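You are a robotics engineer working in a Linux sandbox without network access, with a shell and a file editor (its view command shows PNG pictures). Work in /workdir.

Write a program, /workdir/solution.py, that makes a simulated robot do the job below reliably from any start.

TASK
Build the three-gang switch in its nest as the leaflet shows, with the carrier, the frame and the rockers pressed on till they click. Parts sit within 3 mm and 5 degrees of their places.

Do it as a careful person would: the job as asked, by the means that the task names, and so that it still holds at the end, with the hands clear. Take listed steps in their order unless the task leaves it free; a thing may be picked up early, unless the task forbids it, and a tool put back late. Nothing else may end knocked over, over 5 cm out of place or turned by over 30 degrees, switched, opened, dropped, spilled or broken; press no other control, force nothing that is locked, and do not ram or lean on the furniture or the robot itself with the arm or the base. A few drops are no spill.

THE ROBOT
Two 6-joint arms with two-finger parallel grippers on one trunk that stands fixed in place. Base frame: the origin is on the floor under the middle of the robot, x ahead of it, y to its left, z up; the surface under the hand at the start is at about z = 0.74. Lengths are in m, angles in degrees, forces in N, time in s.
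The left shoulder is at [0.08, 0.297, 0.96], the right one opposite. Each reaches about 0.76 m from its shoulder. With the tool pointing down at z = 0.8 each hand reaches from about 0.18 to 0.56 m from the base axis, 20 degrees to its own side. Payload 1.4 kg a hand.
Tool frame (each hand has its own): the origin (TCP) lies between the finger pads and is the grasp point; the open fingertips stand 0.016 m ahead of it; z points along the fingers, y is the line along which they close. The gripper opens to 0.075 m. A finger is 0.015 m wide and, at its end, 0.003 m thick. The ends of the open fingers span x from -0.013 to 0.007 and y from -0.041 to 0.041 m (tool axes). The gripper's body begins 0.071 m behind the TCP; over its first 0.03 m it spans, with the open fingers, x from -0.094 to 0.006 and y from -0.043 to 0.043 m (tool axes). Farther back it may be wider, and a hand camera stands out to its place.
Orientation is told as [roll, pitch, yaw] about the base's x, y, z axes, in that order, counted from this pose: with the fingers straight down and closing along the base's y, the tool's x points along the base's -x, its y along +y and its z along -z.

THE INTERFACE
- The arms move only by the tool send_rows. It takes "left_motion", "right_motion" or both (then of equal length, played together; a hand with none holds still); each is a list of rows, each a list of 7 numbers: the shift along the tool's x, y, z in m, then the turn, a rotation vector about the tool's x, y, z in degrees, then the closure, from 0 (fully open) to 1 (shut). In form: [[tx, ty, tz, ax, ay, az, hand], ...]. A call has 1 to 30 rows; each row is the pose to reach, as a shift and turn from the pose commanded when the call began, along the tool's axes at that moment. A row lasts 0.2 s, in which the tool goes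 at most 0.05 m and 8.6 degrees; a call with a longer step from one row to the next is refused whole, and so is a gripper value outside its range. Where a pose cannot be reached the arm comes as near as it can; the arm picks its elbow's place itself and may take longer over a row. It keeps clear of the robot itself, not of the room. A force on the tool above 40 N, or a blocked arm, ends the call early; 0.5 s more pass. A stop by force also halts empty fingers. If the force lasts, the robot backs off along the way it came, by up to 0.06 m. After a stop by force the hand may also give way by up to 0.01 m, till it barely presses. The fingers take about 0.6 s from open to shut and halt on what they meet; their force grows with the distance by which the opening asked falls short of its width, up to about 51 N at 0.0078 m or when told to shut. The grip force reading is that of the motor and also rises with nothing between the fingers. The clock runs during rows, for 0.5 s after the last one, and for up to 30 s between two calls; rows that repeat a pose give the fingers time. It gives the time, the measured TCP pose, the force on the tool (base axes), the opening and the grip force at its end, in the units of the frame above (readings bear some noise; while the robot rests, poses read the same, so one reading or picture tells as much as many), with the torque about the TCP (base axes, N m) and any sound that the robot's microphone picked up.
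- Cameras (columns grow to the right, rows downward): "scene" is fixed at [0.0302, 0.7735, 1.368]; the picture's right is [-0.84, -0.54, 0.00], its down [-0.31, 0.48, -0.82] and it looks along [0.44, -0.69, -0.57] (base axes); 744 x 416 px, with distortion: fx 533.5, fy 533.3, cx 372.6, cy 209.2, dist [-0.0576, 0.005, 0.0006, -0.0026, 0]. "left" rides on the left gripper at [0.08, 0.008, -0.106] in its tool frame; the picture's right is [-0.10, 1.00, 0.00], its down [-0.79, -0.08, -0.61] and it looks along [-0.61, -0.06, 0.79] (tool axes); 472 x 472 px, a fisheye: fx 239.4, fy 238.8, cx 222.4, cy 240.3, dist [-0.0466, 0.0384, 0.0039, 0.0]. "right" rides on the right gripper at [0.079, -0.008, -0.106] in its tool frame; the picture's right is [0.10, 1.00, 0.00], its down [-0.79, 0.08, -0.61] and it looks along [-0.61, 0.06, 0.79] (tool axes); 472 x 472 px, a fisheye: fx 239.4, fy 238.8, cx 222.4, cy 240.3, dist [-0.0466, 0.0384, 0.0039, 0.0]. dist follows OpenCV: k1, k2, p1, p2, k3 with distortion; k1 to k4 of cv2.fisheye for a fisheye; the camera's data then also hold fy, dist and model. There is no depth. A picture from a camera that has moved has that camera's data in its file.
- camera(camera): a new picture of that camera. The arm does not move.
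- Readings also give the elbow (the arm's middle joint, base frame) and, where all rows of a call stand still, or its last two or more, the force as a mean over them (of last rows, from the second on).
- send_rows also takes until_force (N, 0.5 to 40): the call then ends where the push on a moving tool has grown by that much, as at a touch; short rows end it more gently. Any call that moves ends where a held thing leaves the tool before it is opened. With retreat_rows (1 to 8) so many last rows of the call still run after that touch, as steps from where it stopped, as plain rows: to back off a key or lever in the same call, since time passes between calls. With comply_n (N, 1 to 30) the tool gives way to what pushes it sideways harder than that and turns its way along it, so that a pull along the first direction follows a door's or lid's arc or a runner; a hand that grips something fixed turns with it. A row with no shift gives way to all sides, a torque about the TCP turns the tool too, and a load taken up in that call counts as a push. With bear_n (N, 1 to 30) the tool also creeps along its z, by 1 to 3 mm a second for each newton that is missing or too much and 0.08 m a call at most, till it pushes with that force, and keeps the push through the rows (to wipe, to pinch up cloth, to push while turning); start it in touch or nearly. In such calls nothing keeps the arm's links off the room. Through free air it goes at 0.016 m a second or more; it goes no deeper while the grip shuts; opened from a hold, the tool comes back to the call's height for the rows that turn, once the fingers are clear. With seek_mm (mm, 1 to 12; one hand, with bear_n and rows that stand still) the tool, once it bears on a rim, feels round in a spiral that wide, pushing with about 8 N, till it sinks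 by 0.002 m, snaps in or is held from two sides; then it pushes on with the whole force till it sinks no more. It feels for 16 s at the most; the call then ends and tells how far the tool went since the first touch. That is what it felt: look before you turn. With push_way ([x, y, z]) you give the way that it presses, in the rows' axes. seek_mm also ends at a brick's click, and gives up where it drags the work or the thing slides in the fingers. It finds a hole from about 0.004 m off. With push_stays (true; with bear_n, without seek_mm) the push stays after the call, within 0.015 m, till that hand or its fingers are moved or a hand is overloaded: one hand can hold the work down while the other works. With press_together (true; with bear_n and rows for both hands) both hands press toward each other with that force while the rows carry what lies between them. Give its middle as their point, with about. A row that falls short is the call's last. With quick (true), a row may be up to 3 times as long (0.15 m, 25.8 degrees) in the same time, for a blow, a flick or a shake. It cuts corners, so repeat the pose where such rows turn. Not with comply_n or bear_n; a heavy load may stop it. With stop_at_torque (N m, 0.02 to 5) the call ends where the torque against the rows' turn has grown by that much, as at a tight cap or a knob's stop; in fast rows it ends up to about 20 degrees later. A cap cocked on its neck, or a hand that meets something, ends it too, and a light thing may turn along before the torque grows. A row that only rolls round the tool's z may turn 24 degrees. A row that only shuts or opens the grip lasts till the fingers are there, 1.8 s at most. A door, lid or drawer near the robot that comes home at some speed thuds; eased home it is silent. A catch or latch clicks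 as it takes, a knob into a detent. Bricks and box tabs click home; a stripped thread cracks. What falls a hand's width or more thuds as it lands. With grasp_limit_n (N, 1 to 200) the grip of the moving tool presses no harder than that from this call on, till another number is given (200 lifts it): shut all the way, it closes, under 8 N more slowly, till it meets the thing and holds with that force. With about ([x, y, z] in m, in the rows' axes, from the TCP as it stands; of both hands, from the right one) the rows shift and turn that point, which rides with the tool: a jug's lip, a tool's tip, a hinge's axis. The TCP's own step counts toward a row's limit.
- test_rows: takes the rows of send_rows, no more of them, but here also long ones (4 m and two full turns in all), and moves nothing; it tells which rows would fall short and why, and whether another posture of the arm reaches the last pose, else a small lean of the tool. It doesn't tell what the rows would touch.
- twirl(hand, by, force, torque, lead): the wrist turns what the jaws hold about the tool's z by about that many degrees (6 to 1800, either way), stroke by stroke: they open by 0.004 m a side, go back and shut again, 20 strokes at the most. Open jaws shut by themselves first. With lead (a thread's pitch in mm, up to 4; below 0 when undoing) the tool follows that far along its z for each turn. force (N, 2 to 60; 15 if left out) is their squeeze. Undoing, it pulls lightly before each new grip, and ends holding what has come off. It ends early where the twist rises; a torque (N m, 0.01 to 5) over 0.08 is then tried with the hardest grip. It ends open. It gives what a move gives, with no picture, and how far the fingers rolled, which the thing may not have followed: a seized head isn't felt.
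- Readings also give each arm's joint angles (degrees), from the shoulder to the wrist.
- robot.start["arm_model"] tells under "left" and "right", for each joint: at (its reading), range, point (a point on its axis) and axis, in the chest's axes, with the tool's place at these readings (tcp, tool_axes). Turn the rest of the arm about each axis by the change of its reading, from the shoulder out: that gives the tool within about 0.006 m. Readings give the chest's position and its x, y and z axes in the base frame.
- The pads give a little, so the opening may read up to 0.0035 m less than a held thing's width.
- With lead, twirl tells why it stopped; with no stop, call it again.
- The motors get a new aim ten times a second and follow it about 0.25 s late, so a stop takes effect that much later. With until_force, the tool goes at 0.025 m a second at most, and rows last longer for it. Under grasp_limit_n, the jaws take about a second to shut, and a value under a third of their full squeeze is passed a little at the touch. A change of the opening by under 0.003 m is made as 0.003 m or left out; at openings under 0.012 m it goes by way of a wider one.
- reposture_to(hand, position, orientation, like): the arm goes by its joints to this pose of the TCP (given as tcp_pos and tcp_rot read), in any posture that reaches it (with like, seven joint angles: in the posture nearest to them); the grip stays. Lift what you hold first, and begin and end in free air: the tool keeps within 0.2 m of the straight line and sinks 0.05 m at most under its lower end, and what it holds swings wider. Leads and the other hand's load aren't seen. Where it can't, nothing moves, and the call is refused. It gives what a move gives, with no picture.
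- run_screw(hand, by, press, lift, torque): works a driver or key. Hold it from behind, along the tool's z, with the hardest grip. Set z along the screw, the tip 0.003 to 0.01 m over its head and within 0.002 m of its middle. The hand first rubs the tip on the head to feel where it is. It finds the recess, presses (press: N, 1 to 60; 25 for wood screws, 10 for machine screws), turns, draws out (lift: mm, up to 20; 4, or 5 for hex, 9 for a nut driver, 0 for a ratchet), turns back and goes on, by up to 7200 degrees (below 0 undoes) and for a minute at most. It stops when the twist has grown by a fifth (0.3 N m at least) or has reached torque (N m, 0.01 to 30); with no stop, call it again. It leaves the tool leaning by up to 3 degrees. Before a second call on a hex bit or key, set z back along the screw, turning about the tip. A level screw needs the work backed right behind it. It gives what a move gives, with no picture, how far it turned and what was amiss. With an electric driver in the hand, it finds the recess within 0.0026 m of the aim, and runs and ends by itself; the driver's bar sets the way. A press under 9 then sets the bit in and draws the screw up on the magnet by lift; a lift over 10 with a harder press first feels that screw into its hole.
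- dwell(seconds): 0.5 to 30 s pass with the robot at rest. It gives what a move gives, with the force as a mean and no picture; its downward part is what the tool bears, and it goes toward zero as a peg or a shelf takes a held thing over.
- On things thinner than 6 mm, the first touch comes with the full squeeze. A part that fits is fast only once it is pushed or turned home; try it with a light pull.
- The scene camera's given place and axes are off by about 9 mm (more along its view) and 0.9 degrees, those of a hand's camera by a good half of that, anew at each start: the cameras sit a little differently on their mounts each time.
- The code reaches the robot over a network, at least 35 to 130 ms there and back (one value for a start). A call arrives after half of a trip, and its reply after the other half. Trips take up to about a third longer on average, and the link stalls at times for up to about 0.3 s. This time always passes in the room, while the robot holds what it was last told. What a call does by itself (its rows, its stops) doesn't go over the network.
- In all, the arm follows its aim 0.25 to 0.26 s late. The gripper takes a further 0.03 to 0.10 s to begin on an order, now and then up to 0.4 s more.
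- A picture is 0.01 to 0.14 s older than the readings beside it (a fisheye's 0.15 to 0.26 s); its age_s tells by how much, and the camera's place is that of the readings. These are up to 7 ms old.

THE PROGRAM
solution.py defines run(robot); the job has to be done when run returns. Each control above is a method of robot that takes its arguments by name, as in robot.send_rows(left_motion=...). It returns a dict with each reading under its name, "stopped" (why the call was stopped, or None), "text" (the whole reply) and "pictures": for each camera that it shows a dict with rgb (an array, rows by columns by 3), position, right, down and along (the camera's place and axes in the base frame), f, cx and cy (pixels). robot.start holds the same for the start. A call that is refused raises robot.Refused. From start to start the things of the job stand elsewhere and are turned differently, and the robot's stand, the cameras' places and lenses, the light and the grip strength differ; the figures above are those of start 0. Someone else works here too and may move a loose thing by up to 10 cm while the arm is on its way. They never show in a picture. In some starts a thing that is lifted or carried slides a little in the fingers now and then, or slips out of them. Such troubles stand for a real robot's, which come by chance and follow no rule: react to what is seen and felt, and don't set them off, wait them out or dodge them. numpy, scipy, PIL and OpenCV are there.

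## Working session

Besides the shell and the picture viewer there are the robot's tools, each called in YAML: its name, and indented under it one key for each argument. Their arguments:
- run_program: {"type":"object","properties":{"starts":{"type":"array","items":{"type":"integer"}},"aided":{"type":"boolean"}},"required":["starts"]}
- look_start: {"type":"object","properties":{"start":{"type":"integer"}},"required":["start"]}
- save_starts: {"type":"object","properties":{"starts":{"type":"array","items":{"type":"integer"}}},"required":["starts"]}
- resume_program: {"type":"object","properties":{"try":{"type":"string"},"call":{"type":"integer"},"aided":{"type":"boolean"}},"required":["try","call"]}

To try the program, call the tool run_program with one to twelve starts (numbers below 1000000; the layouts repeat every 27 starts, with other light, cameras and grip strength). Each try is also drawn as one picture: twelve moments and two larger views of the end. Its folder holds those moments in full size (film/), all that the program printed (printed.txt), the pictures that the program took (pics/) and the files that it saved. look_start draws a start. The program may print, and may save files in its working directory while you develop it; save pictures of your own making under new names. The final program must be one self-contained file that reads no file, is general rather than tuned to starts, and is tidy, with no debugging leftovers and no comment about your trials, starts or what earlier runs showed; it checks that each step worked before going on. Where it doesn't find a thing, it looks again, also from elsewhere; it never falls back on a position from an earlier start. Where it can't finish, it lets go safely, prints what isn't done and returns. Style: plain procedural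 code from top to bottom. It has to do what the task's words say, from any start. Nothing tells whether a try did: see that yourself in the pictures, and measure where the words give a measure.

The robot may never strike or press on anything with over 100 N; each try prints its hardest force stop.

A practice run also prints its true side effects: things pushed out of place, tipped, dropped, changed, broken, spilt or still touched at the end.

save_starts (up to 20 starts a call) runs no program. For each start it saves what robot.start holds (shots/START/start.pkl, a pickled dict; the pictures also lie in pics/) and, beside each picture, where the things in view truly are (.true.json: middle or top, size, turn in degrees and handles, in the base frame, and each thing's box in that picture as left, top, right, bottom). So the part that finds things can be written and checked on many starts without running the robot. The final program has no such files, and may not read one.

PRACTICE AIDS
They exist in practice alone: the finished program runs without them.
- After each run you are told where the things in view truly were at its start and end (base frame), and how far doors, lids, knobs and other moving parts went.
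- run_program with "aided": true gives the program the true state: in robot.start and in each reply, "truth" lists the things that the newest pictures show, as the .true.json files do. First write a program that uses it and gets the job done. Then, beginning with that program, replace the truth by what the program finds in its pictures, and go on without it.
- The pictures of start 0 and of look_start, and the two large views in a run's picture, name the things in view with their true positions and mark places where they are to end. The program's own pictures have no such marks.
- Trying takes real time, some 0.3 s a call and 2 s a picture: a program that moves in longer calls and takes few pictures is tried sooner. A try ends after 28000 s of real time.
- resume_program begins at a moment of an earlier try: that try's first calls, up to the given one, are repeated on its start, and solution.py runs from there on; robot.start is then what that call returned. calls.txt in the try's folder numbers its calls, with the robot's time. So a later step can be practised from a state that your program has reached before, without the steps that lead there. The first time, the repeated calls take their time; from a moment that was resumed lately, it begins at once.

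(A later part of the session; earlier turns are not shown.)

```bash
cd /workdir; cat lib1.py
```

```text
from lib0 import *

CAMERA_BOX = apply(shift(80, 0, -106) @ turn("y", -37), list(itertools.product((-11, 11), (-14, -5, 5, 14), (-28, -17, -7, 3)))) * MM
HAND_CORNERS = np.vstack([CAMERA_BOX, np.array([(x, y, z) for x, z in ((7, 16), (-13, 16), (7, -71), (-97, -51))
                                                for y in (-43, 43)]) * MM])
SAFE = TABLE + 0.075


def lifted(T, level=SAFE):
    """The pose raised till all of the hand and its load is above the level."""
    points = HAND_CORNERS
    if S.held:
        points = np.vstack([points, apply(S.held.pose, S.held.corners)])
    return shift(z=max(0, level - apply(T, points)[:, 2].min())) @ T


def kept_off(T):
    """The pose, moved ahead till the hand is well clear of the robot's body."""
    for ahead in np.arange(0, 0.15, 0.005):
        if body_room(shift(x=ahead) @ T) > 0.02:
            break
    return shift(x=ahead) @ T


def way_to(hand, goal, level):
    """Motor poses that lead to the goal through the free room above the table."""
    first, last = (drawn_in(hand, lifted(P, level)) for P in (S.command[hand], goal))
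    poses = [S.command[hand]]
    for P in [first] + [drawn_in(hand, kept_off(lifted(P, level))) for P in swing(hand, first, last)] + [last, goal]:
        poses += between(poses[-1], P, 0.045, 8.3)
    return poses[1:]


def travel(hand, T, gap=None, level=SAFE, ease=False):
    """To the true pose T; if the arm is stopped, once more on a higher way."""
    goal = drawn_in(hand, motor_pose(hand, drawn_in(hand, T)), 4 * MM)
    if not any(play(hand, way_to(hand, goal, height) + (easing(hand, goal) if ease else [goal] * 2), gap)
               for height in (level, level + 0.03)):
        return False
    if ease and S.rests[hand] >= 4:
        S.droop[hand] += 0.15 * np.clip(inverse(hand, reading(hand))[0] - inverse(hand, goal)[0], -STICKING, STICKING)
    # A stop leaves the commanded pose unknown; the places where the arm comes to rest tell it anew.
    while S.rests[hand] < 4 and play(hand, easing(hand, goal)):
        S.rests[hand] += 1
        asked = forward(hand, inverse(hand, reading(hand))[0] - S.droop[hand])
        S.command[hand] = blend(S.command[hand], asked, 1 / S.rests[hand])
    return True


def park(hand, gap=None):
    return travel(hand, aimed((0.27, 0.45 * SIDE[hand], 0.93), 15 * SIDE[hand]), gap)


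# ---------------------------------------------------------------- colours

MAT = np.array([57.0, 88.0, 76.0], np.float32)
WORK_AREA = np.array(list(itertools.product(np.arange(0.26, 0.7, 0.012), np.arange(-0.54, 0.54, 0.012), [TABLE])))


def note_cast(pic):
    """Learn a camera's colour cast from a picture of the table, most of which the mat covers."""
    pixels = project(pic, apply(inv(pic["pose"]), WORK_AREA))
    table = lookup(cv2.blur(pic["rgb"], (5, 5)), pixels[in_view(pic, pixels) & ~lookup(covered_in(pic), pixels)])
    S.gains[pic["hand"]] = MAT / np.float32(np.maximum(np.median(table, axis=0), 1))


def balanced(pic):
    """The picture with its colours scaled so that the mat has its usual green."""
    if "balanced" not in pic:
        rgb = cv2.GaussianBlur(pic["rgb"].astype(np.float32), (0, 0), 0.8) * S.gains[pic["hand"]]
        some = cv2.blur(rgb, (5, 5))[::4, ::4].reshape(-1, 3)
        green = some[(some[:, 1] > 1.15 * some[:, 0] + 3) & (some[:, 1] > some[:, 2]) & (some[:, 2] > 0.5 * some[:, 1])]
        pic["balanced"] = rgb * MAT / np.median(green, axis=0) if len(green) > 200 else rgb
    return pic["balanced"]


def chroma(rgb):
    """Redness, blueness and lightness."""
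    r, g, b = np.moveaxis(np.log(rgb + 6), -1, 0)
    return r - g, b - g, g - np.log(MAT[1] + 6)


def from_above(pic, level, step=0.002):
    """The table as seen from above: colours, which of them are valid, and their places."""
    x, y = np.meshgrid(np.arange(0.2, 0.86, step), np.arange(-0.66, 0.66, step))
    places = np.dstack([x, y, np.full_like(x, level)])
    pixels = project(pic, apply(inv(pic["pose"]), places))
    valid = in_view(pic, pixels) & ~lookup(hand_mask(pic, 4), pixels)
    return cv2.remap(balanced(pic), pixels.astype(np.float32), None, cv2.INTER_LINEAR), valid, places


# ---------------------------------------------------------------- finding the nest

NEST_TOP = TABLE + 0.024


def fit_nest(pic, guess, model=EMPTY_NEST, pixels_off=0, covered=None):
    """The nest's pose in the camera's frame, from a guess of it, and the share of its edges found."""
    covered = covered_in(pic) if covered is None else covered
    if pixels_off:
        wide = pixels_off > 15
        guess = search_edges(pic, guess, model, pixels_off, (-9, -6, -3, 0, 3, 6, 9) if wide else (0,),
                             (0.94, 0.97, 1, 1.03, 1.06) if wide else (0.98, 1, 1.02), covered)
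    return fit_edges([(pic, np.eye(4), model, covered)], guess, [2, 2, 2, 4, 4, 4])


def find_nest(pics):
    """The nest is the large blue-grey thing whose edges fit the model."""
    best = (0, np.eye(4))
    for pic in pics:
        rgb, valid, places = from_above(pic, NEST_TOP - 0.012)
        red, blue, _ = chroma(rgb)
        mask = cv2.morphologyEx((valid & (red > -0.25) & (red < 0.12) & (blue > -0.03)).astype(np.uint8),
                                cv2.MORPH_CLOSE, np.ones((5, 5)))
        _, labels, stats, _ = cv2.connectedComponentsWithStats(cv2.morphologyEx(mask, cv2.MORPH_OPEN, np.ones((9, 9))))
        for k in np.nonzero((stats[:, 4] > 2000) & (stats[:, 4] < 6500))[0]:
            middle, sides, slant = cv2.minAreaRect((places[labels == k][:, :2] / MM).astype(np.float32))
            for flip in (0, 180):
                guess = shift(middle[0] * MM, middle[1] * MM, NEST_TOP) @ turn("z", slant + flip + 90 * (sides[1] > sides[0]))
                T, score = fit_nest(pic, inv(pic["pose"]) @ guess, pixels_off=20)
                best = max(best, (score, pic["pose"] @ T), key=lambda found: found[0])
    return best


# ---------------------------------------------------------------- calibrating the arms on the nest

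ERROR_SPREAD = np.r_[np.radians([1.2, 1.5, 1.5, 1.5, 1.5, 3, 0.01, 0.6, 0.6, 0.5, 0.4, 0.01, 0.7, 0.7, 0.7]), 0.002, 0.002, 0.003]


def calibrate():
    """Fit the arms' errors and the nest's place to all sightings of the nest."""
    def unpack(v):
        return ({"left": v[:18] * ERROR_SPREAD, "right": v[18:36] * ERROR_SPREAD},
                shift(v[36] * 0.01, v[37] * 0.01, NEST_TOP) @ turn("z", v[38]))

    def misses(v):
        errors, nest = unpack(v)
        out = [v[:36]]
        for hand, q, seen in S.sightings:
            miss = untwist(inv(true_pose(hand, q, errors[hand]) @ S.mount[hand] @ seen) @ nest)
            far = norm(seen[:3, 3]) / 0.2
            out += [miss[:3] / np.radians(0.15 + 0.15 * far ** 2), miss[3:] / ((0.5 + 0.3 * far ** 2) * MM)]
        return np.concatenate(out)

    v = np.r_[S.errors["left"] / ERROR_SPREAD, S.errors["right"] / ERROR_SPREAD, S.nest[:2, 3] * 100, yaw_of(S.nest)]
    S.errors, S.nest = unpack(least_squares(misses, v, loss="soft_l1", f_scale=2, max_nfev=15, ftol=1e-4).x)
    return misses(v)


def viewpoint(hand, target, heading, tilt, distance, off=22):
    """The tool pose whose camera sees the target at this distance, off degrees from the fingers' direction."""
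    T = aimed((0, 0, 0), heading, tilt)
    sight = apply(T @ turn("y", -off), [0, 0, distance])
    return shift(*np.array(target) - sight - apply(T, S.mount[hand][:3, 3])) @ T


def sight_nest(pic, pixels_off):
    T, score = fit_nest(pic, inv(pic["pose"]) @ S.nest, pixels_off=pixels_off)
    if score > 0.6:
        S.sightings.append((pic["hand"], pic["q"], T))
    note("nest %.2f" % score)


def calibrate_arm(hand):
    """Look at the nest from many sides. Returns the pictures."""
    pics = []
    for heading, tilt, distance in [(0, 12, 0.27), (35, 30, 0.22), (0, 38, 0.21), (-35, 15, 0.2),
                                    (-90, 42, 0.21), (-90, 25, 0.2), (-60, 30, 0.26), (0, 25, 0.19)]:
        T = viewpoint(hand, S.nest[:3, 3], heading * SIDE[hand], tilt, distance, 15)
        travel(hand, lifted(T, TABLE + 0.06), level=TABLE + 0.06)
        pics.append(look(hand))
        sight_nest(pics[-1], 30 if len(pics) < 3 else 10)
        if len(pics) < 3:
            calibrate()
    calibrate()
    return pics


def overview(hand, aside=0.0):
    """Pictures of this arm's half of the table."""
    pics = []
    for x, y, tilt in [(0.3, 0.4, 0), (0.44, 0.47, 15), (0.57, 0.48, 27), (0.6, 0.28, 27), (0.53, 0.08, 24),
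                       (0.42, 0.12, 15), (0.29, 0.15, 0)]:
        travel(hand, aimed((x - abs(aside), y * SIDE[hand] + aside, 0.92), 0, tilt), OPEN)
        pics.append(look(hand))
    return pics


def calibrate_camera(hand):
    for aside in (0, -0.08, 0.06):
        pics = []
        for gap in (0.075, 0.045, 0.015):
            travel(hand, aimed((0.3 - abs(aside), (0.42 + aside) * SIDE[hand], 0.88), 0, -20), gap)
            play(hand, [S.command[hand]] * 2)
            pics.append(look(hand))
        score, S.mount[hand] = fit_mount(hand, pics)
        note("mount %.2f" % score, tw(inv(S.given_mount[hand]) @ S.mount[hand]))
        if score > 0.65:
            return


def get_ready():
    """Find the nest and learn the errors of the cameras and arms. Returns pictures of the whole table, if it found the nest."""
    pics = []
    for hand in HANDS:
        note_cast(prepare(S.robot.start["pictures"][hand], hand, OPEN))
        park(hand)
    for hand in HANDS:
        calibrate_camera(hand)
        for aside in (0, -0.05, 0.05):
            pics += overview(hand, aside)
            if S.nest is None:
                score, T = find_nest(pics[-7:])
                S.nest = shift(*T[:2, 3], NEST_TOP) @ turn("z", yaw_of(T)) if score > 0.55 else None
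            if S.nest is not None:
                break
        else:
            return []
        pics += calibrate_arm(hand)
        park(hand)
    return [dict(pic, pose=camera_pose(pic)) for pic in pics]
```

```bash
cd /workdir; cat lib2.py
```

```text
from lib1 import *
from scipy.spatial import ConvexHull

# ---------------------------------------------------------------- the parts
# Each in its own frame: the origin under its middle, the axes as the nest's when it is built in.


def ring(low, high, length, depth, inner_length, inner_depth):
    return ([(0, s * (depth + inner_depth) / 4, low, high, length, (depth - inner_depth) / 2) for s in (-1, 1)]
            + [(s * (length + inner_length) / 4, 0, low, high, (length - inner_length) / 2, inner_depth) for s in (-1, 1)])


FLIPS = (np.eye(4), turn("z", 180))
# Screw heads, rivets and wire holes, which tell how a part lies: the middle, the way it faces and the radius.
DOTS = {
    "bar": [((x, 0, 18.1), (0, 0, 1), 3.1) for x in GANGS] + [((x, s * 4.6, 6), (0, s, 0), 2.3) for x in GANGS for s in (-1, 1)],
    "contact": [((0, s * 8, 3.4), (0, 0, 1), 1.95) for s in (-1, 1)],
    "terminal": [((0, 0, 18.1), (0, 0, 1), 3.2)] + [((0, s * 5.1, 6), (0, s, 0), 2.3) for s in (-1, 1)],
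}


def around(middle, way, radius, count=10):
    """Points on a circle that faces up or along y."""
    angles = np.arange(count)[:, None] * 2 * np.pi / count
    return middle + radius * (np.cos(angles) * [1, 0, 0] + np.sin(angles) * np.cross(way, (1, 0, 0)))


def dot_edges(kind):
    rims = [around(middle, way, 1.05 * radius) for middle, way, radius in DOTS[kind]]
    return [(rim[k - 1], rim[k], 0) for rim in rims for k in range(len(rim))]


MODELS = {
    "housing": solid([([(0, 0, 0, 14, 104, 52)], 0.3)], pocket_edges(14.05), 2),
    "bar": solid([([(x, 0, 1.6, 18, 12, 9) for x in GANGS] + [(0, 0, 1.6, 17.3, 60, 2.1)], 0.2)], dot_edges("bar")),
    "contact": solid([([(0, 0, 2, 3.3, 12, 20.6)] + [(s * 5.25, 0, 3.3, 18, 1.5, 13) for s in (-1, 1)], 0)],
                     dot_edges("contact"), 1),
    "terminal": solid([([(0, 0, 1.5, 18, 14, 10)], 0.4)], dot_edges("terminal"), 1),
    "lamp": solid([([(0, 0, 0, 12.5, 8, 14)], 0.3), ([(0, 0, 12.5, 17.8, 7.1, 12.8)], 1.6)], (), 1),
    "carrier": solid([(ring(13, 18, 109, 57, 79.75, 16.25) + [(s * 15, 0, 13, 18, 10.25, 16.25) for s in (-1, 1)]
                       + ring(0, 13, 109, 57, 104.6, 52.6), 0.3)], (), 2),
    "toggle": solid([([(0, 0, 17.4, 26, 23.8, 19.7)], 1.1), ([(0, 0, 12, 17.4, 19, 15)], 0.3), ([(0, 0, 0, 12, 4, 4)], 1.1)]),
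    "frame": solid([(ring(3.4, 9, 118, 71.7, 91, 45.8), 1.2), (ring(0, 3.4, 113, 61, 109.5, 57.5), 0)], (), 2),
    "rocker": solid([([(0, 0, 6, 12, 28.7, 44)], 1.3),
                     ([(0, s * 21, 0.2, 6, 28.4, 2) for s in (-1, 1)] + ring(0, 6, 28, 25, 24.4, 20.4), 0)],
                    rectangle(0, 0, 12.1, 12, 2.5), 1.5),
    "holder": solid([([(0, 0, 0, 22, 140, 44)], 0)], [edge for x in (-48, 0, 48) for edge in rectangle(x, 0, 22.1, 20.5, 16.5)], 3),
    "rest": solid([([(s * 52, 0, 0, 14, 12, 76) for s in (-1, 1)] + [(0, 0, 0, 4, 92, 20)], 0)], (), 3),
}
HULLS = {kind: spans([(0, 0, 0, *model.boxes.max((0, 1))[[2, 0, 1]] * [1, 2, 2] / MM)]) for kind, model in MODELS.items()}
HULLS.update({kind: MODELS[kind].boxes for kind in ("carrier", "toggle", "frame", "rest")},
             contact=spans([(0, 0, 0, 3.3, 12, 20.6), (0, 0, 0, 18, 12, 13)]))
NEST_BOXES = spans([HOUSING_BOX, (0, 0, -24, -13, 150, 92), (0, 0, -14, -6.6, 125, 30), (0, 0, -14, -6.6, 90, 73)])
# Colours as stretches in (redness, blueness, lightness).
BRASS = [((0.06, -0.3, 0.5), (0.13, -0.65, 0.3)), ((0.13, -0.65, 0.3), (0.08, -1.35, -0.3)), ((0.05, -0.5, -0.2), (0, -1.1, -0.8))]
BROWN = [((0.2, -0.1, 0.1), (0.42, -0.3, -0.3)), ((0.42, -0.3, -0.3), (0.4, -0.5, -1.3))]
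COLOURS = {
    "bar": BRASS, "terminal": BRASS, "holder": BROWN, "rest": BROWN,
    "contact": [((0.25, -0.2, 0.4), (0.55, -0.45, 0)), ((0.55, -0.45, 0), (1.0, -0.8, -1.1)), ((0.3, -0.3, -0.2), (0.42, -0.55, -0.9))],
    "lamp": [((0.4, -0.7, 0.4), (0.58, -1.4, -0.1)), ((0.4, -0.85, -0.4), (0.6, -1.6, -0.6))],
    "carrier": [((0, -0.13, 1), (0, -0.16, 0.1))],
    "toggle": [((-0.04, 0.02, -0.15), (-0.04, 0.02, -1.4))],
    "frame": [((0.11, -0.42, 0.7), (0.13, -0.6, -0.1))],
    "rocker": [((-0.03, 0, 1.1), (-0.04, 0, 0.3))],
}


def corners(boxes):
    return np.stack([np.stack([boxes[:, a, 0], boxes[:, b, 1], boxes[:, c, 2]], -1)
                     for a, b, c in itertools.product((0, 1), repeat=3)], 1)


def size_of(kind):
    return MODELS[kind].boxes.max((0, 1)) * [2, 2, 1]


def outer_box(kind):
    return np.array([[MODELS[kind].boxes.min((0, 1)), MODELS[kind].boxes.max((0, 1))]])


def middle_of(kind):
    return size_of(kind) * [0, 0, 0.5]


def centre_of(kind, T):
    return apply(T, middle_of(kind))


def likeness(kind, rgb):
    """How well each colour suits the part."""
    colours, best = np.stack(chroma(rgb), -1) / np.float32([0.08, 0.1, 0.3]), np.inf
    for a, b in np.float32(COLOURS[kind]) / np.float32([0.08, 0.1, 0.3]):
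        share = np.clip((colours - a) @ (b - a) / ((b - a) @ (b - a)), 0, 1)
        best = np.minimum(best, ((colours - a - share[..., None] * (b - a)) ** 2).sum(-1))
    return 1 / (1 + (best / 2.2) ** 2)


def above(values, limit, blur):
    return 0.5 + 0.5 * np.tanh((values - limit) / blur)


def not_mat(rgb):
    red, _, light = chroma(rgb)
    return above(red, 0.15 * np.clip(light, -0.35, 0.5) - 0.2, 0.04)


def brassy(rgb):
    red, blue, _ = chroma(rgb)
    return above(-blue, 0.42, 0.1) * above(red, -0.15, 0.05)


def on_level(pic, pixels, level):
    way, eye = rays(pic, np.asarray(pixels, float)) @ pic["pose"][:3, :3].T, pic["pose"][:3, 3]
    return eye + way * ((level - eye[2]) / np.minimum(way[..., 2], -0.02))[..., None]


def patch_around(pic, at, half, count):
    """An undistorted cut-out that looks straight at a point, and its camera's pose."""
    eye = pic["pose"][:3, 3]
    z = (at - eye) / norm(at - eye)
    x = np.cross(pic["pose"][:3, 1], z)
    view = pose(np.column_stack([x / norm(x), np.cross(z, x) / norm(x), z]), eye)
    focal = count / 2 / half * norm(at - eye)
    u, v = np.meshgrid(*[(np.arange(count) - (count - 1) / 2) / focal] * 2)
    pixels = project(pic, apply(inv(pic["pose"]) @ view, np.dstack([u, v, np.ones_like(u)])))
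    rgb = cv2.remap(balanced(pic), pixels.astype(np.float32), None, cv2.INTER_LINEAR)
    return SimpleNamespace(view=view, focal=focal, count=count, rgb=rgb,
                           valid=in_view(pic, pixels) & ~lookup(covered_in(pic), pixels))


def shadow(patch, T, boxes):
    """The pixels of the cut-out that the boxes at the pose T cover."""
    points = apply(inv(patch.view) @ T, corners(boxes))
    pixels = points[..., :2] / np.maximum(points[..., 2:], 0.01) * patch.focal + (patch.count - 1) / 2
    mask = np.zeros((patch.count * 2,) * 2, np.uint8)
    for box in pixels:
        cv2.fillConvexPoly(mask, cv2.convexHull(np.rint(box * 16 + 4).astype(np.int32)), 255, cv2.LINE_8, 3)
    return cv2.resize(mask, None, fx=0.5, fy=0.5, interpolation=cv2.INTER_AREA).astype(np.float32) / 255


def showing(patch, kind):
    """Which pixels of the cut-out show any thing, and which have this part's colour."""
    thing, light = not_mat(patch.rgb) * patch.valid, chroma(patch.rgb)[2]
    dark = above(np.median(np.append(light[patch.valid & (thing < 0.2)], -0.2)) - light, 0.6, 0.12) * patch.valid
    own = thing * likeness(kind, patch.rgb)
    if kind == "toggle":
        own = np.maximum(np.maximum(own, dark), thing * brassy(patch.rgb))
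    return np.maximum(thing, dark), own


def overlaps(patch, kind, T, slide):
    """How well the part's shape covers its colour, for each shift by up to slide pixels."""
    if not hasattr(patch, "maps"):
        thing, own = showing(patch, kind)
        patch.maps = [np.float32(m) for m in (0.6 * own + 0.4 * thing - (patch.valid - thing) + 0.6 * ~patch.valid, own)]
    inner = slice(slide, patch.count - slide)
    shape = shadow(patch, T, MODELS[kind].boxes)[inner, inner]
    rim = cv2.dilate(shape, np.ones((9, 9))) - shape
    return (cv2.matchTemplate(patch.maps[0], shape, cv2.TM_CCORR)
            - cv2.matchTemplate(patch.maps[1], rim, cv2.TM_CCORR)) / (shape.sum() + 1)


def slid_to_fit(patch, kind, T, slide):
    """How well the part's shape fits the cut-out at best when it is slid on the level, and that pose."""
    scores, centre, eye = overlaps(patch, kind, T, slide), centre_of(kind, T), patch.view[:3, 3]
    v, u = np.unravel_index(scores.argmax(), scores.shape)
    sight = apply(inv(patch.view), centre)
    way = patch.view[:3, :3] @ (sight / sight[2] * patch.focal + [u - slide, v - slide, 0])
    return float(scores.max()), shift(*eye + way * (centre[2] - eye[2]) / min(way[2], -1e-3) - centre) @ T


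def shape_guesses(pic, kind, at, rest, off):
    """Poses near the point at which the part's shape fits the picture, the best first."""
    radius, middle = norm(size_of(kind)) / 2, apply(rest, middle_of(kind))
    patch, slide = patch_around(pic, at, 1.15 * radius + off, 96), int(48 * off / (1.15 * radius + off))
    centre = on_level(pic, project(pic, apply(inv(pic["pose"]), at)), TABLE + middle[2])
    return sorted((slid_to_fit(patch, kind, shift(*centre) @ turn("z", yaw) @ shift(*-middle) @ rest, slide)
                   for yaw in np.arange(0, 180 if abs(rest[2, 2]) > 0.99 else 360, 6 if radius > 0.03 else 12)),
                  key=lambda guess: -guess[0])


LYING, PROPPED = (0.3, 0.3, 6, 4, 4, 0.3), (8, 8, 6, 4, 4, 6)


def fit_part(pics, kind, T, spread=LYING, reaches=(3, 2.5, 2, 1.5, 1, 1)):
    """Fit a part near the pose T; spread counts about and along the room's axes."""
    level = shift(*centre_of(kind, T))
    return fit_edges([(pic, pic["pose"], MODELS[kind], covered_in(pic)) for pic in pics], level, spread, reaches, inv(level) @ T)


def shape_score(pic, kind, T):
    patch = patch_around(pic, centre_of(kind, T), 0.575 * norm(size_of(kind)) + 0.008, 96)
    return float(overlaps(patch, kind, T, 0)[0, 0])


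def colours_at(pic, T, points, boxes):
    """The colours of those points of a body at T that are in plain view."""
    pixels = project(pic, apply(inv(pic["pose"]) @ T, points))
    seen = in_view(pic, pixels) & ~lookup(covered_in(pic), pixels) & ~hidden(points, (inv(T) @ pic["pose"])[:3, 3], boxes)
    return lookup(balanced(pic), pixels[seen])


def dots_score(pic, kind, T):
    """Above 0 if the part's dots show where they should, below if they do not."""
    scores = []
    for middle, way, radius in DOTS.get(kind, ()):
        sight = (inv(T) @ pic["pose"])[:3, 3] - np.array(middle) * MM
        dot, rim = (colours_at(pic, T, around(middle, way, share * radius) * MM, MODELS[kind].boxes) for share in (0.45, 1.35))
        if sight @ way > 0.3 * norm(sight) and min(len(dot), len(rim)) > 5:
            contrast = np.median(np.stack(chroma(dot), -1), 0) - np.median(np.stack(chroma(rim), -1), 0)
            scores.append(min(norm(contrast / [0.3, 0.3, 0.9]), 1) - 0.5)
    return np.mean(scores or 0)


def pin_score(pic, T):
    """Above 0 if a toggle's brass pin shows where it should, below if it does not."""
    patch, boxes = patch_around(pic, centre_of("toggle", T), 0.024, 64), MODELS["toggle"].boxes
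    pin = shadow(patch, T, boxes[2:]) * (1 - shadow(patch, T, boxes[:2]) * ((inv(T) @ pic["pose"])[2, 3] > 0.012)) * patch.valid
    brass = brassy(patch.rgb) * patch.valid * cv2.dilate(shadow(patch, T, boxes), np.ones((19, 19)))
    return (2 * (pin * brass).sum() + 8) / (pin.sum() + brass.sum() + 16) - 0.5


def refit(pic, kind, T, spread=LYING, height_doubt=0.0, off=0.008):
    """A part's pose in a picture, from one that may be off by so much, and a score from 0 to 1 for the fit.

    height_doubt tells how far the camera's height may be off, in shares of the doubt about the part's place.
    """
    centre, radius = centre_of(kind, T), norm(size_of(kind)) / 2
    patch, slide = patch_around(pic, centre, 1.15 * radius + off, 96), int(48 * off / (1.15 * radius + off))
    T = slid_to_fit(patch, kind, T, slide)[1]
    sight, doubts = centre_of(kind, T) - pic["pose"][:3, 3], np.array([1, 1, height_doubt + 1e-6]) ** 2
    T = shift(*-sight * ((centre_of(kind, T) - centre) / doubts @ sight) / (sight / doubts @ sight)) @ T
    T, edges = fit_part([pic], kind, T, spread, (3, 2.5, 2, 1.5, 1, 1) if spread is LYING else (8, 8, 6, 6, 4, 4, 3, 3, 2, 1.5, 1, 1))
    return T, (shape_score(pic, kind, T) + edges) / 2 + 0.2 * (pin_score(pic, T) if kind == "toggle" else dots_score(pic, kind, T))


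def locate(pics, kind, at, rest, off, spread=LYING):
    """The part near a point, lying in the given way, with its score."""
    best, tried = SimpleNamespace(kind=kind, pose=shift(*at[:2], TABLE), score=0.0), []
    for guessed, T in shape_guesses(pics[0], kind, at, rest, off):
        if len(tried) == 4 or (tried and guessed < tried[0][0] - 0.15):
            break
        if all(min(angle(T @ flip, U) for flip in FLIPS) > 20 for _, U in tried):
            tried.append((guessed, T))
            T, score = refit(pics[0], kind, T, spread)
            score = np.mean([score] + [refit(pic, kind, T, spread, off=0.022)[1] for pic in pics[1:]])
            if score > best.score:
                best.pose, best.score = T, score
    return best


@functools.cache
def rests_of(kind):
    """The ways in which the part can lie on a level surface, the upright one first."""
    boxes = HULLS[kind]
    points, volumes = corners(boxes).reshape(-1, 3), np.prod(boxes[:, 1] - boxes[:, 0], axis=1)
    weight, hull, rests = volumes @ boxes.mean(1) / volumes.sum(), ConvexHull(points), [np.eye(4)]
    for plane in hull.equations:
        down = plane[:3] * (1 if plane[0] + plane[1] > 0 else [-1, -1, 1])
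        foot = weight - plane[:3] * (plane[:3] @ weight + plane[3])
        stable = (hull.equations[:, :3] @ foot + hull.equations[:, 3]).max() < 1e-6
        if stable and all(rest[2, :3] @ down > -0.98 for rest in rests):
            axis = np.cross(down, (0, 0, -1)) + [1e-9, 0, 0]
            T = twist(np.r_[axis / norm(axis) * np.arccos(np.clip(-down[2], -1, 1)), 0, 0, 0])
            if -plane[3] - plane[:3] @ weight < 0.015 or not rests:
                rests.append(shift(z=-apply(T, points)[:, 2].min()) @ T)
    return rests


def rest_of(part):
    """How the part lies, whichever way it is turned."""
    return max(rests_of(part.kind), key=lambda rest: max(rest[2, :3] @ (part.pose @ flip)[2, :3] for flip in FLIPS))


def recognise(pics, kind, at, off, upright, likely=None):
    """The part near a point. Unless it is known to stand upright, all ways of lying are tried, the likely one favoured."""
    rests = rests_of(kind)[:1] if upright else rests_of(kind)
    found = [locate(pics, kind, at, rest, off) for rest in rests]
    merits = [part.score + 0.04 * (rest is likely) - 0.07 * sum(rest is other for other in S.doubted) for part, rest in zip(found, rests)]
    note("rests", r1(merits, 2)) if len(merits) > 1 and len(pics) > 1 else None
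    if kind == "frame" and max(merits) < 0.85:
        found += [locate(pics, kind, at, shift(z=height), off, PROPPED) for height in (0, 0.01)]
        merits += [part.score - 0.04 for part in found[-2:]]
    best = found[np.argmax(merits)]
    best.upright = upright
    return best


# ---------------------------------------------------------------- surveying the table

FIXTURES = ("holder", "rest")
COUNTS = dict(holder=1, carrier=1, frame=1, rest=1, rocker=3, bar=1, toggle=3, contact=3, terminal=3, lamp=1)


def view_worth(pic, places):
    """Near and steep views are the best."""
    way = places - pic["pose"][:3, 3]
    return way[..., 2] ** 4 / (way ** 2).sum(-1) ** 4


def best_views(pics, at, radius):
    ring = at + radius * np.array([(0, 0, 0), (1, 0, 0), (-1, 0, 0), (0, 1, 0), (0, -1, 0)])

    def worth(pic):
        pixels = project(pic, apply(inv(pic["pose"]), ring))
        return view_worth(pic, at) * np.mean(in_view(pic, pixels) & ~lookup(covered_in(pic), pixels)) ** 12

    return sorted(pics, key=worth, reverse=True)


def footprint(places, T, boxes, margin):
    mask = np.zeros(places.shape[:2], np.uint8)
    for box in apply(T, corners(boxes + [[-margin], [margin]])):
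        cv2.fillConvexPoly(mask, cv2.convexHull(np.rint((box[:, :2] - places[0, 0, :2]) / 0.002).astype(np.int32)), 1)
    return mask > 0


def spots_of(evidence, places, kind):
    """The places with most of a part's colour."""
    side = int(norm(size_of(kind)[:2]) / 0.002 * 0.8) | 1
    amount, spots = cv2.GaussianBlur(cv2.blur(evidence, (side, side)), (0, 0), side / 5), []
    while len(spots) < COUNTS[kind] + 4 and amount.max() > 0.04:
        v, u = np.unravel_index(amount.argmax(), amount.shape)
        spots.append(places[v, u])
        cv2.circle(amount, (int(u), int(v)), side, 0, -1)
    return spots


def room_on_mat(things, places):
    """For each place, how far it is from the mat's edge and from large things that stand on it."""
    green = cv2.morphologyEx(np.uint8(things < 0.3), cv2.MORPH_OPEN, np.ones((9, 9)))
    mat = np.zeros_like(green)
    cv2.fillConvexPoly(mat, cv2.convexHull(max(cv2.findContours(green, cv2.RETR_EXTERNAL, cv2.CHAIN_APPROX_SIMPLE)[0],
                                               key=cv2.contourArea)), 1)
    large = cv2.morphologyEx(np.uint8(things > 0.5), cv2.MORPH_OPEN, np.ones((39, 39))) > 0
    mat[large & ~footprint(places, S.nest, NEST_BOXES, 0.05) | (places[..., 0] > 0.82)] = 0
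    return cv2.distanceTransform(np.pad(mat, 1), cv2.DIST_L2, 3)[1:-1, 1:-1] * 0.002


def mosaic(pics):
    """The table from above, put together from the best views: colours, their worth and their places."""
    total, weight = 0, 1e-9
    for pic in pics:
        rgb, valid, places = from_above(pic, TABLE + 0.012)
        worth = valid * view_worth(pic, places)
        total, weight = total + rgb * worth[..., None], weight + worth
    return np.float32(total / weight[..., None]), weight, places


def survey(pics, untouched=False):
    """Find all loose parts and the fixtures in pictures of the whole table."""
    views, weights, (places, _) = zip(*(mosaic([pic for pic in pics if pic["hand"] == hand]) for hand in HANDS))
    darks = [above(-chroma(rgb)[2], 0.6, 0.1) for rgb in views]
    things = [np.float32(np.maximum(not_mat(rgb), dark) * (weight > 0.3 * np.maximum(*weights)))
              for rgb, dark, weight in zip(views, darks, weights)]
    S.places, S.room = places, room_on_mat(np.where(weights[0] > weights[1], *things), places)
    free, found = (S.room > 0.005) & ~footprint(places, S.nest, NEST_BOXES, 0.003), []
    for kinds in (("holder", "carrier", "frame"), ("rest", "rocker", "bar"), ("toggle", "contact", "terminal", "lamp")):
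        offers = []
        for kind in (kind for kind in kinds if missing(kind, found)):
            radius = norm(size_of(kind)[:2]) / 2
            evidences = [free * thing * np.maximum(likeness(kind, rgb), dark * (kind == "toggle"))
                         for thing, dark, rgb in zip(things, darks, views)]
            evidence = np.maximum(*evidences)
            for at in spots_of(evidence, places, kind):
                near = norm(places - at, axis=2) < radius
                shares = {hand: own[near].sum() for hand, own in zip(HANDS, evidences)}
                telling = [pic for pic in pics if shares[pic["hand"]] > 0.7 * max(shares.values())]
                upright = kind in FIXTURES or untouched or any(
                    old.kind == kind and old.upright and norm((old.pose[:3, 3] - at)[:2]) < 0.015 + radius / 2 for old in S.loose)
                likely = None if S.failed else rests_of(kind)[0]
                part = recognise(best_views(telling, at, radius)[:1], kind, at, 0.016 + radius / 8, upright, likely)
                mask = footprint(places, part.pose, HULLS[kind], 0)
                offers.append((part.score + 0.4 * evidence[mask].sum() / (mask.sum() + 1), part))
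                note("offer", kind, r1(at[:2], 3), "%.2f %.2f" % (part.score, offers[-1][0]))
        offers.sort(key=lambda offer: -offer[0])
        for (margin, least), (merit, part) in itertools.product(((0.014, 0.7), (0.003, 0.78), (0.014, 0.55)), offers):
            taken = any(inside(apply(inv(other.pose), centre_of(part.kind, part.pose)), outer_box(other.kind), margin)
                        for other in found if other.kind not in ("frame", "rest") and part.kind != "rest")
            if missing(part.kind, found) and merit > least and not taken:
                free[footprint(places, part.pose, HULLS[part.kind], 0.003)] = False
                found.append(part)
    found.sort(key=lambda part: -min(norm(part.pose[:3, 3] - arm_base(hand)) for hand in HANDS))
    S.loose = [part for part in found if part.kind not in FIXTURES]
    S.fixtures = [part for part in found if part.kind in FIXTURES]


def missing(kind, parts):
    return COUNTS[kind] - sum(part.kind == kind for part in parts) - sum(built == kind for built, _ in S.built)
```

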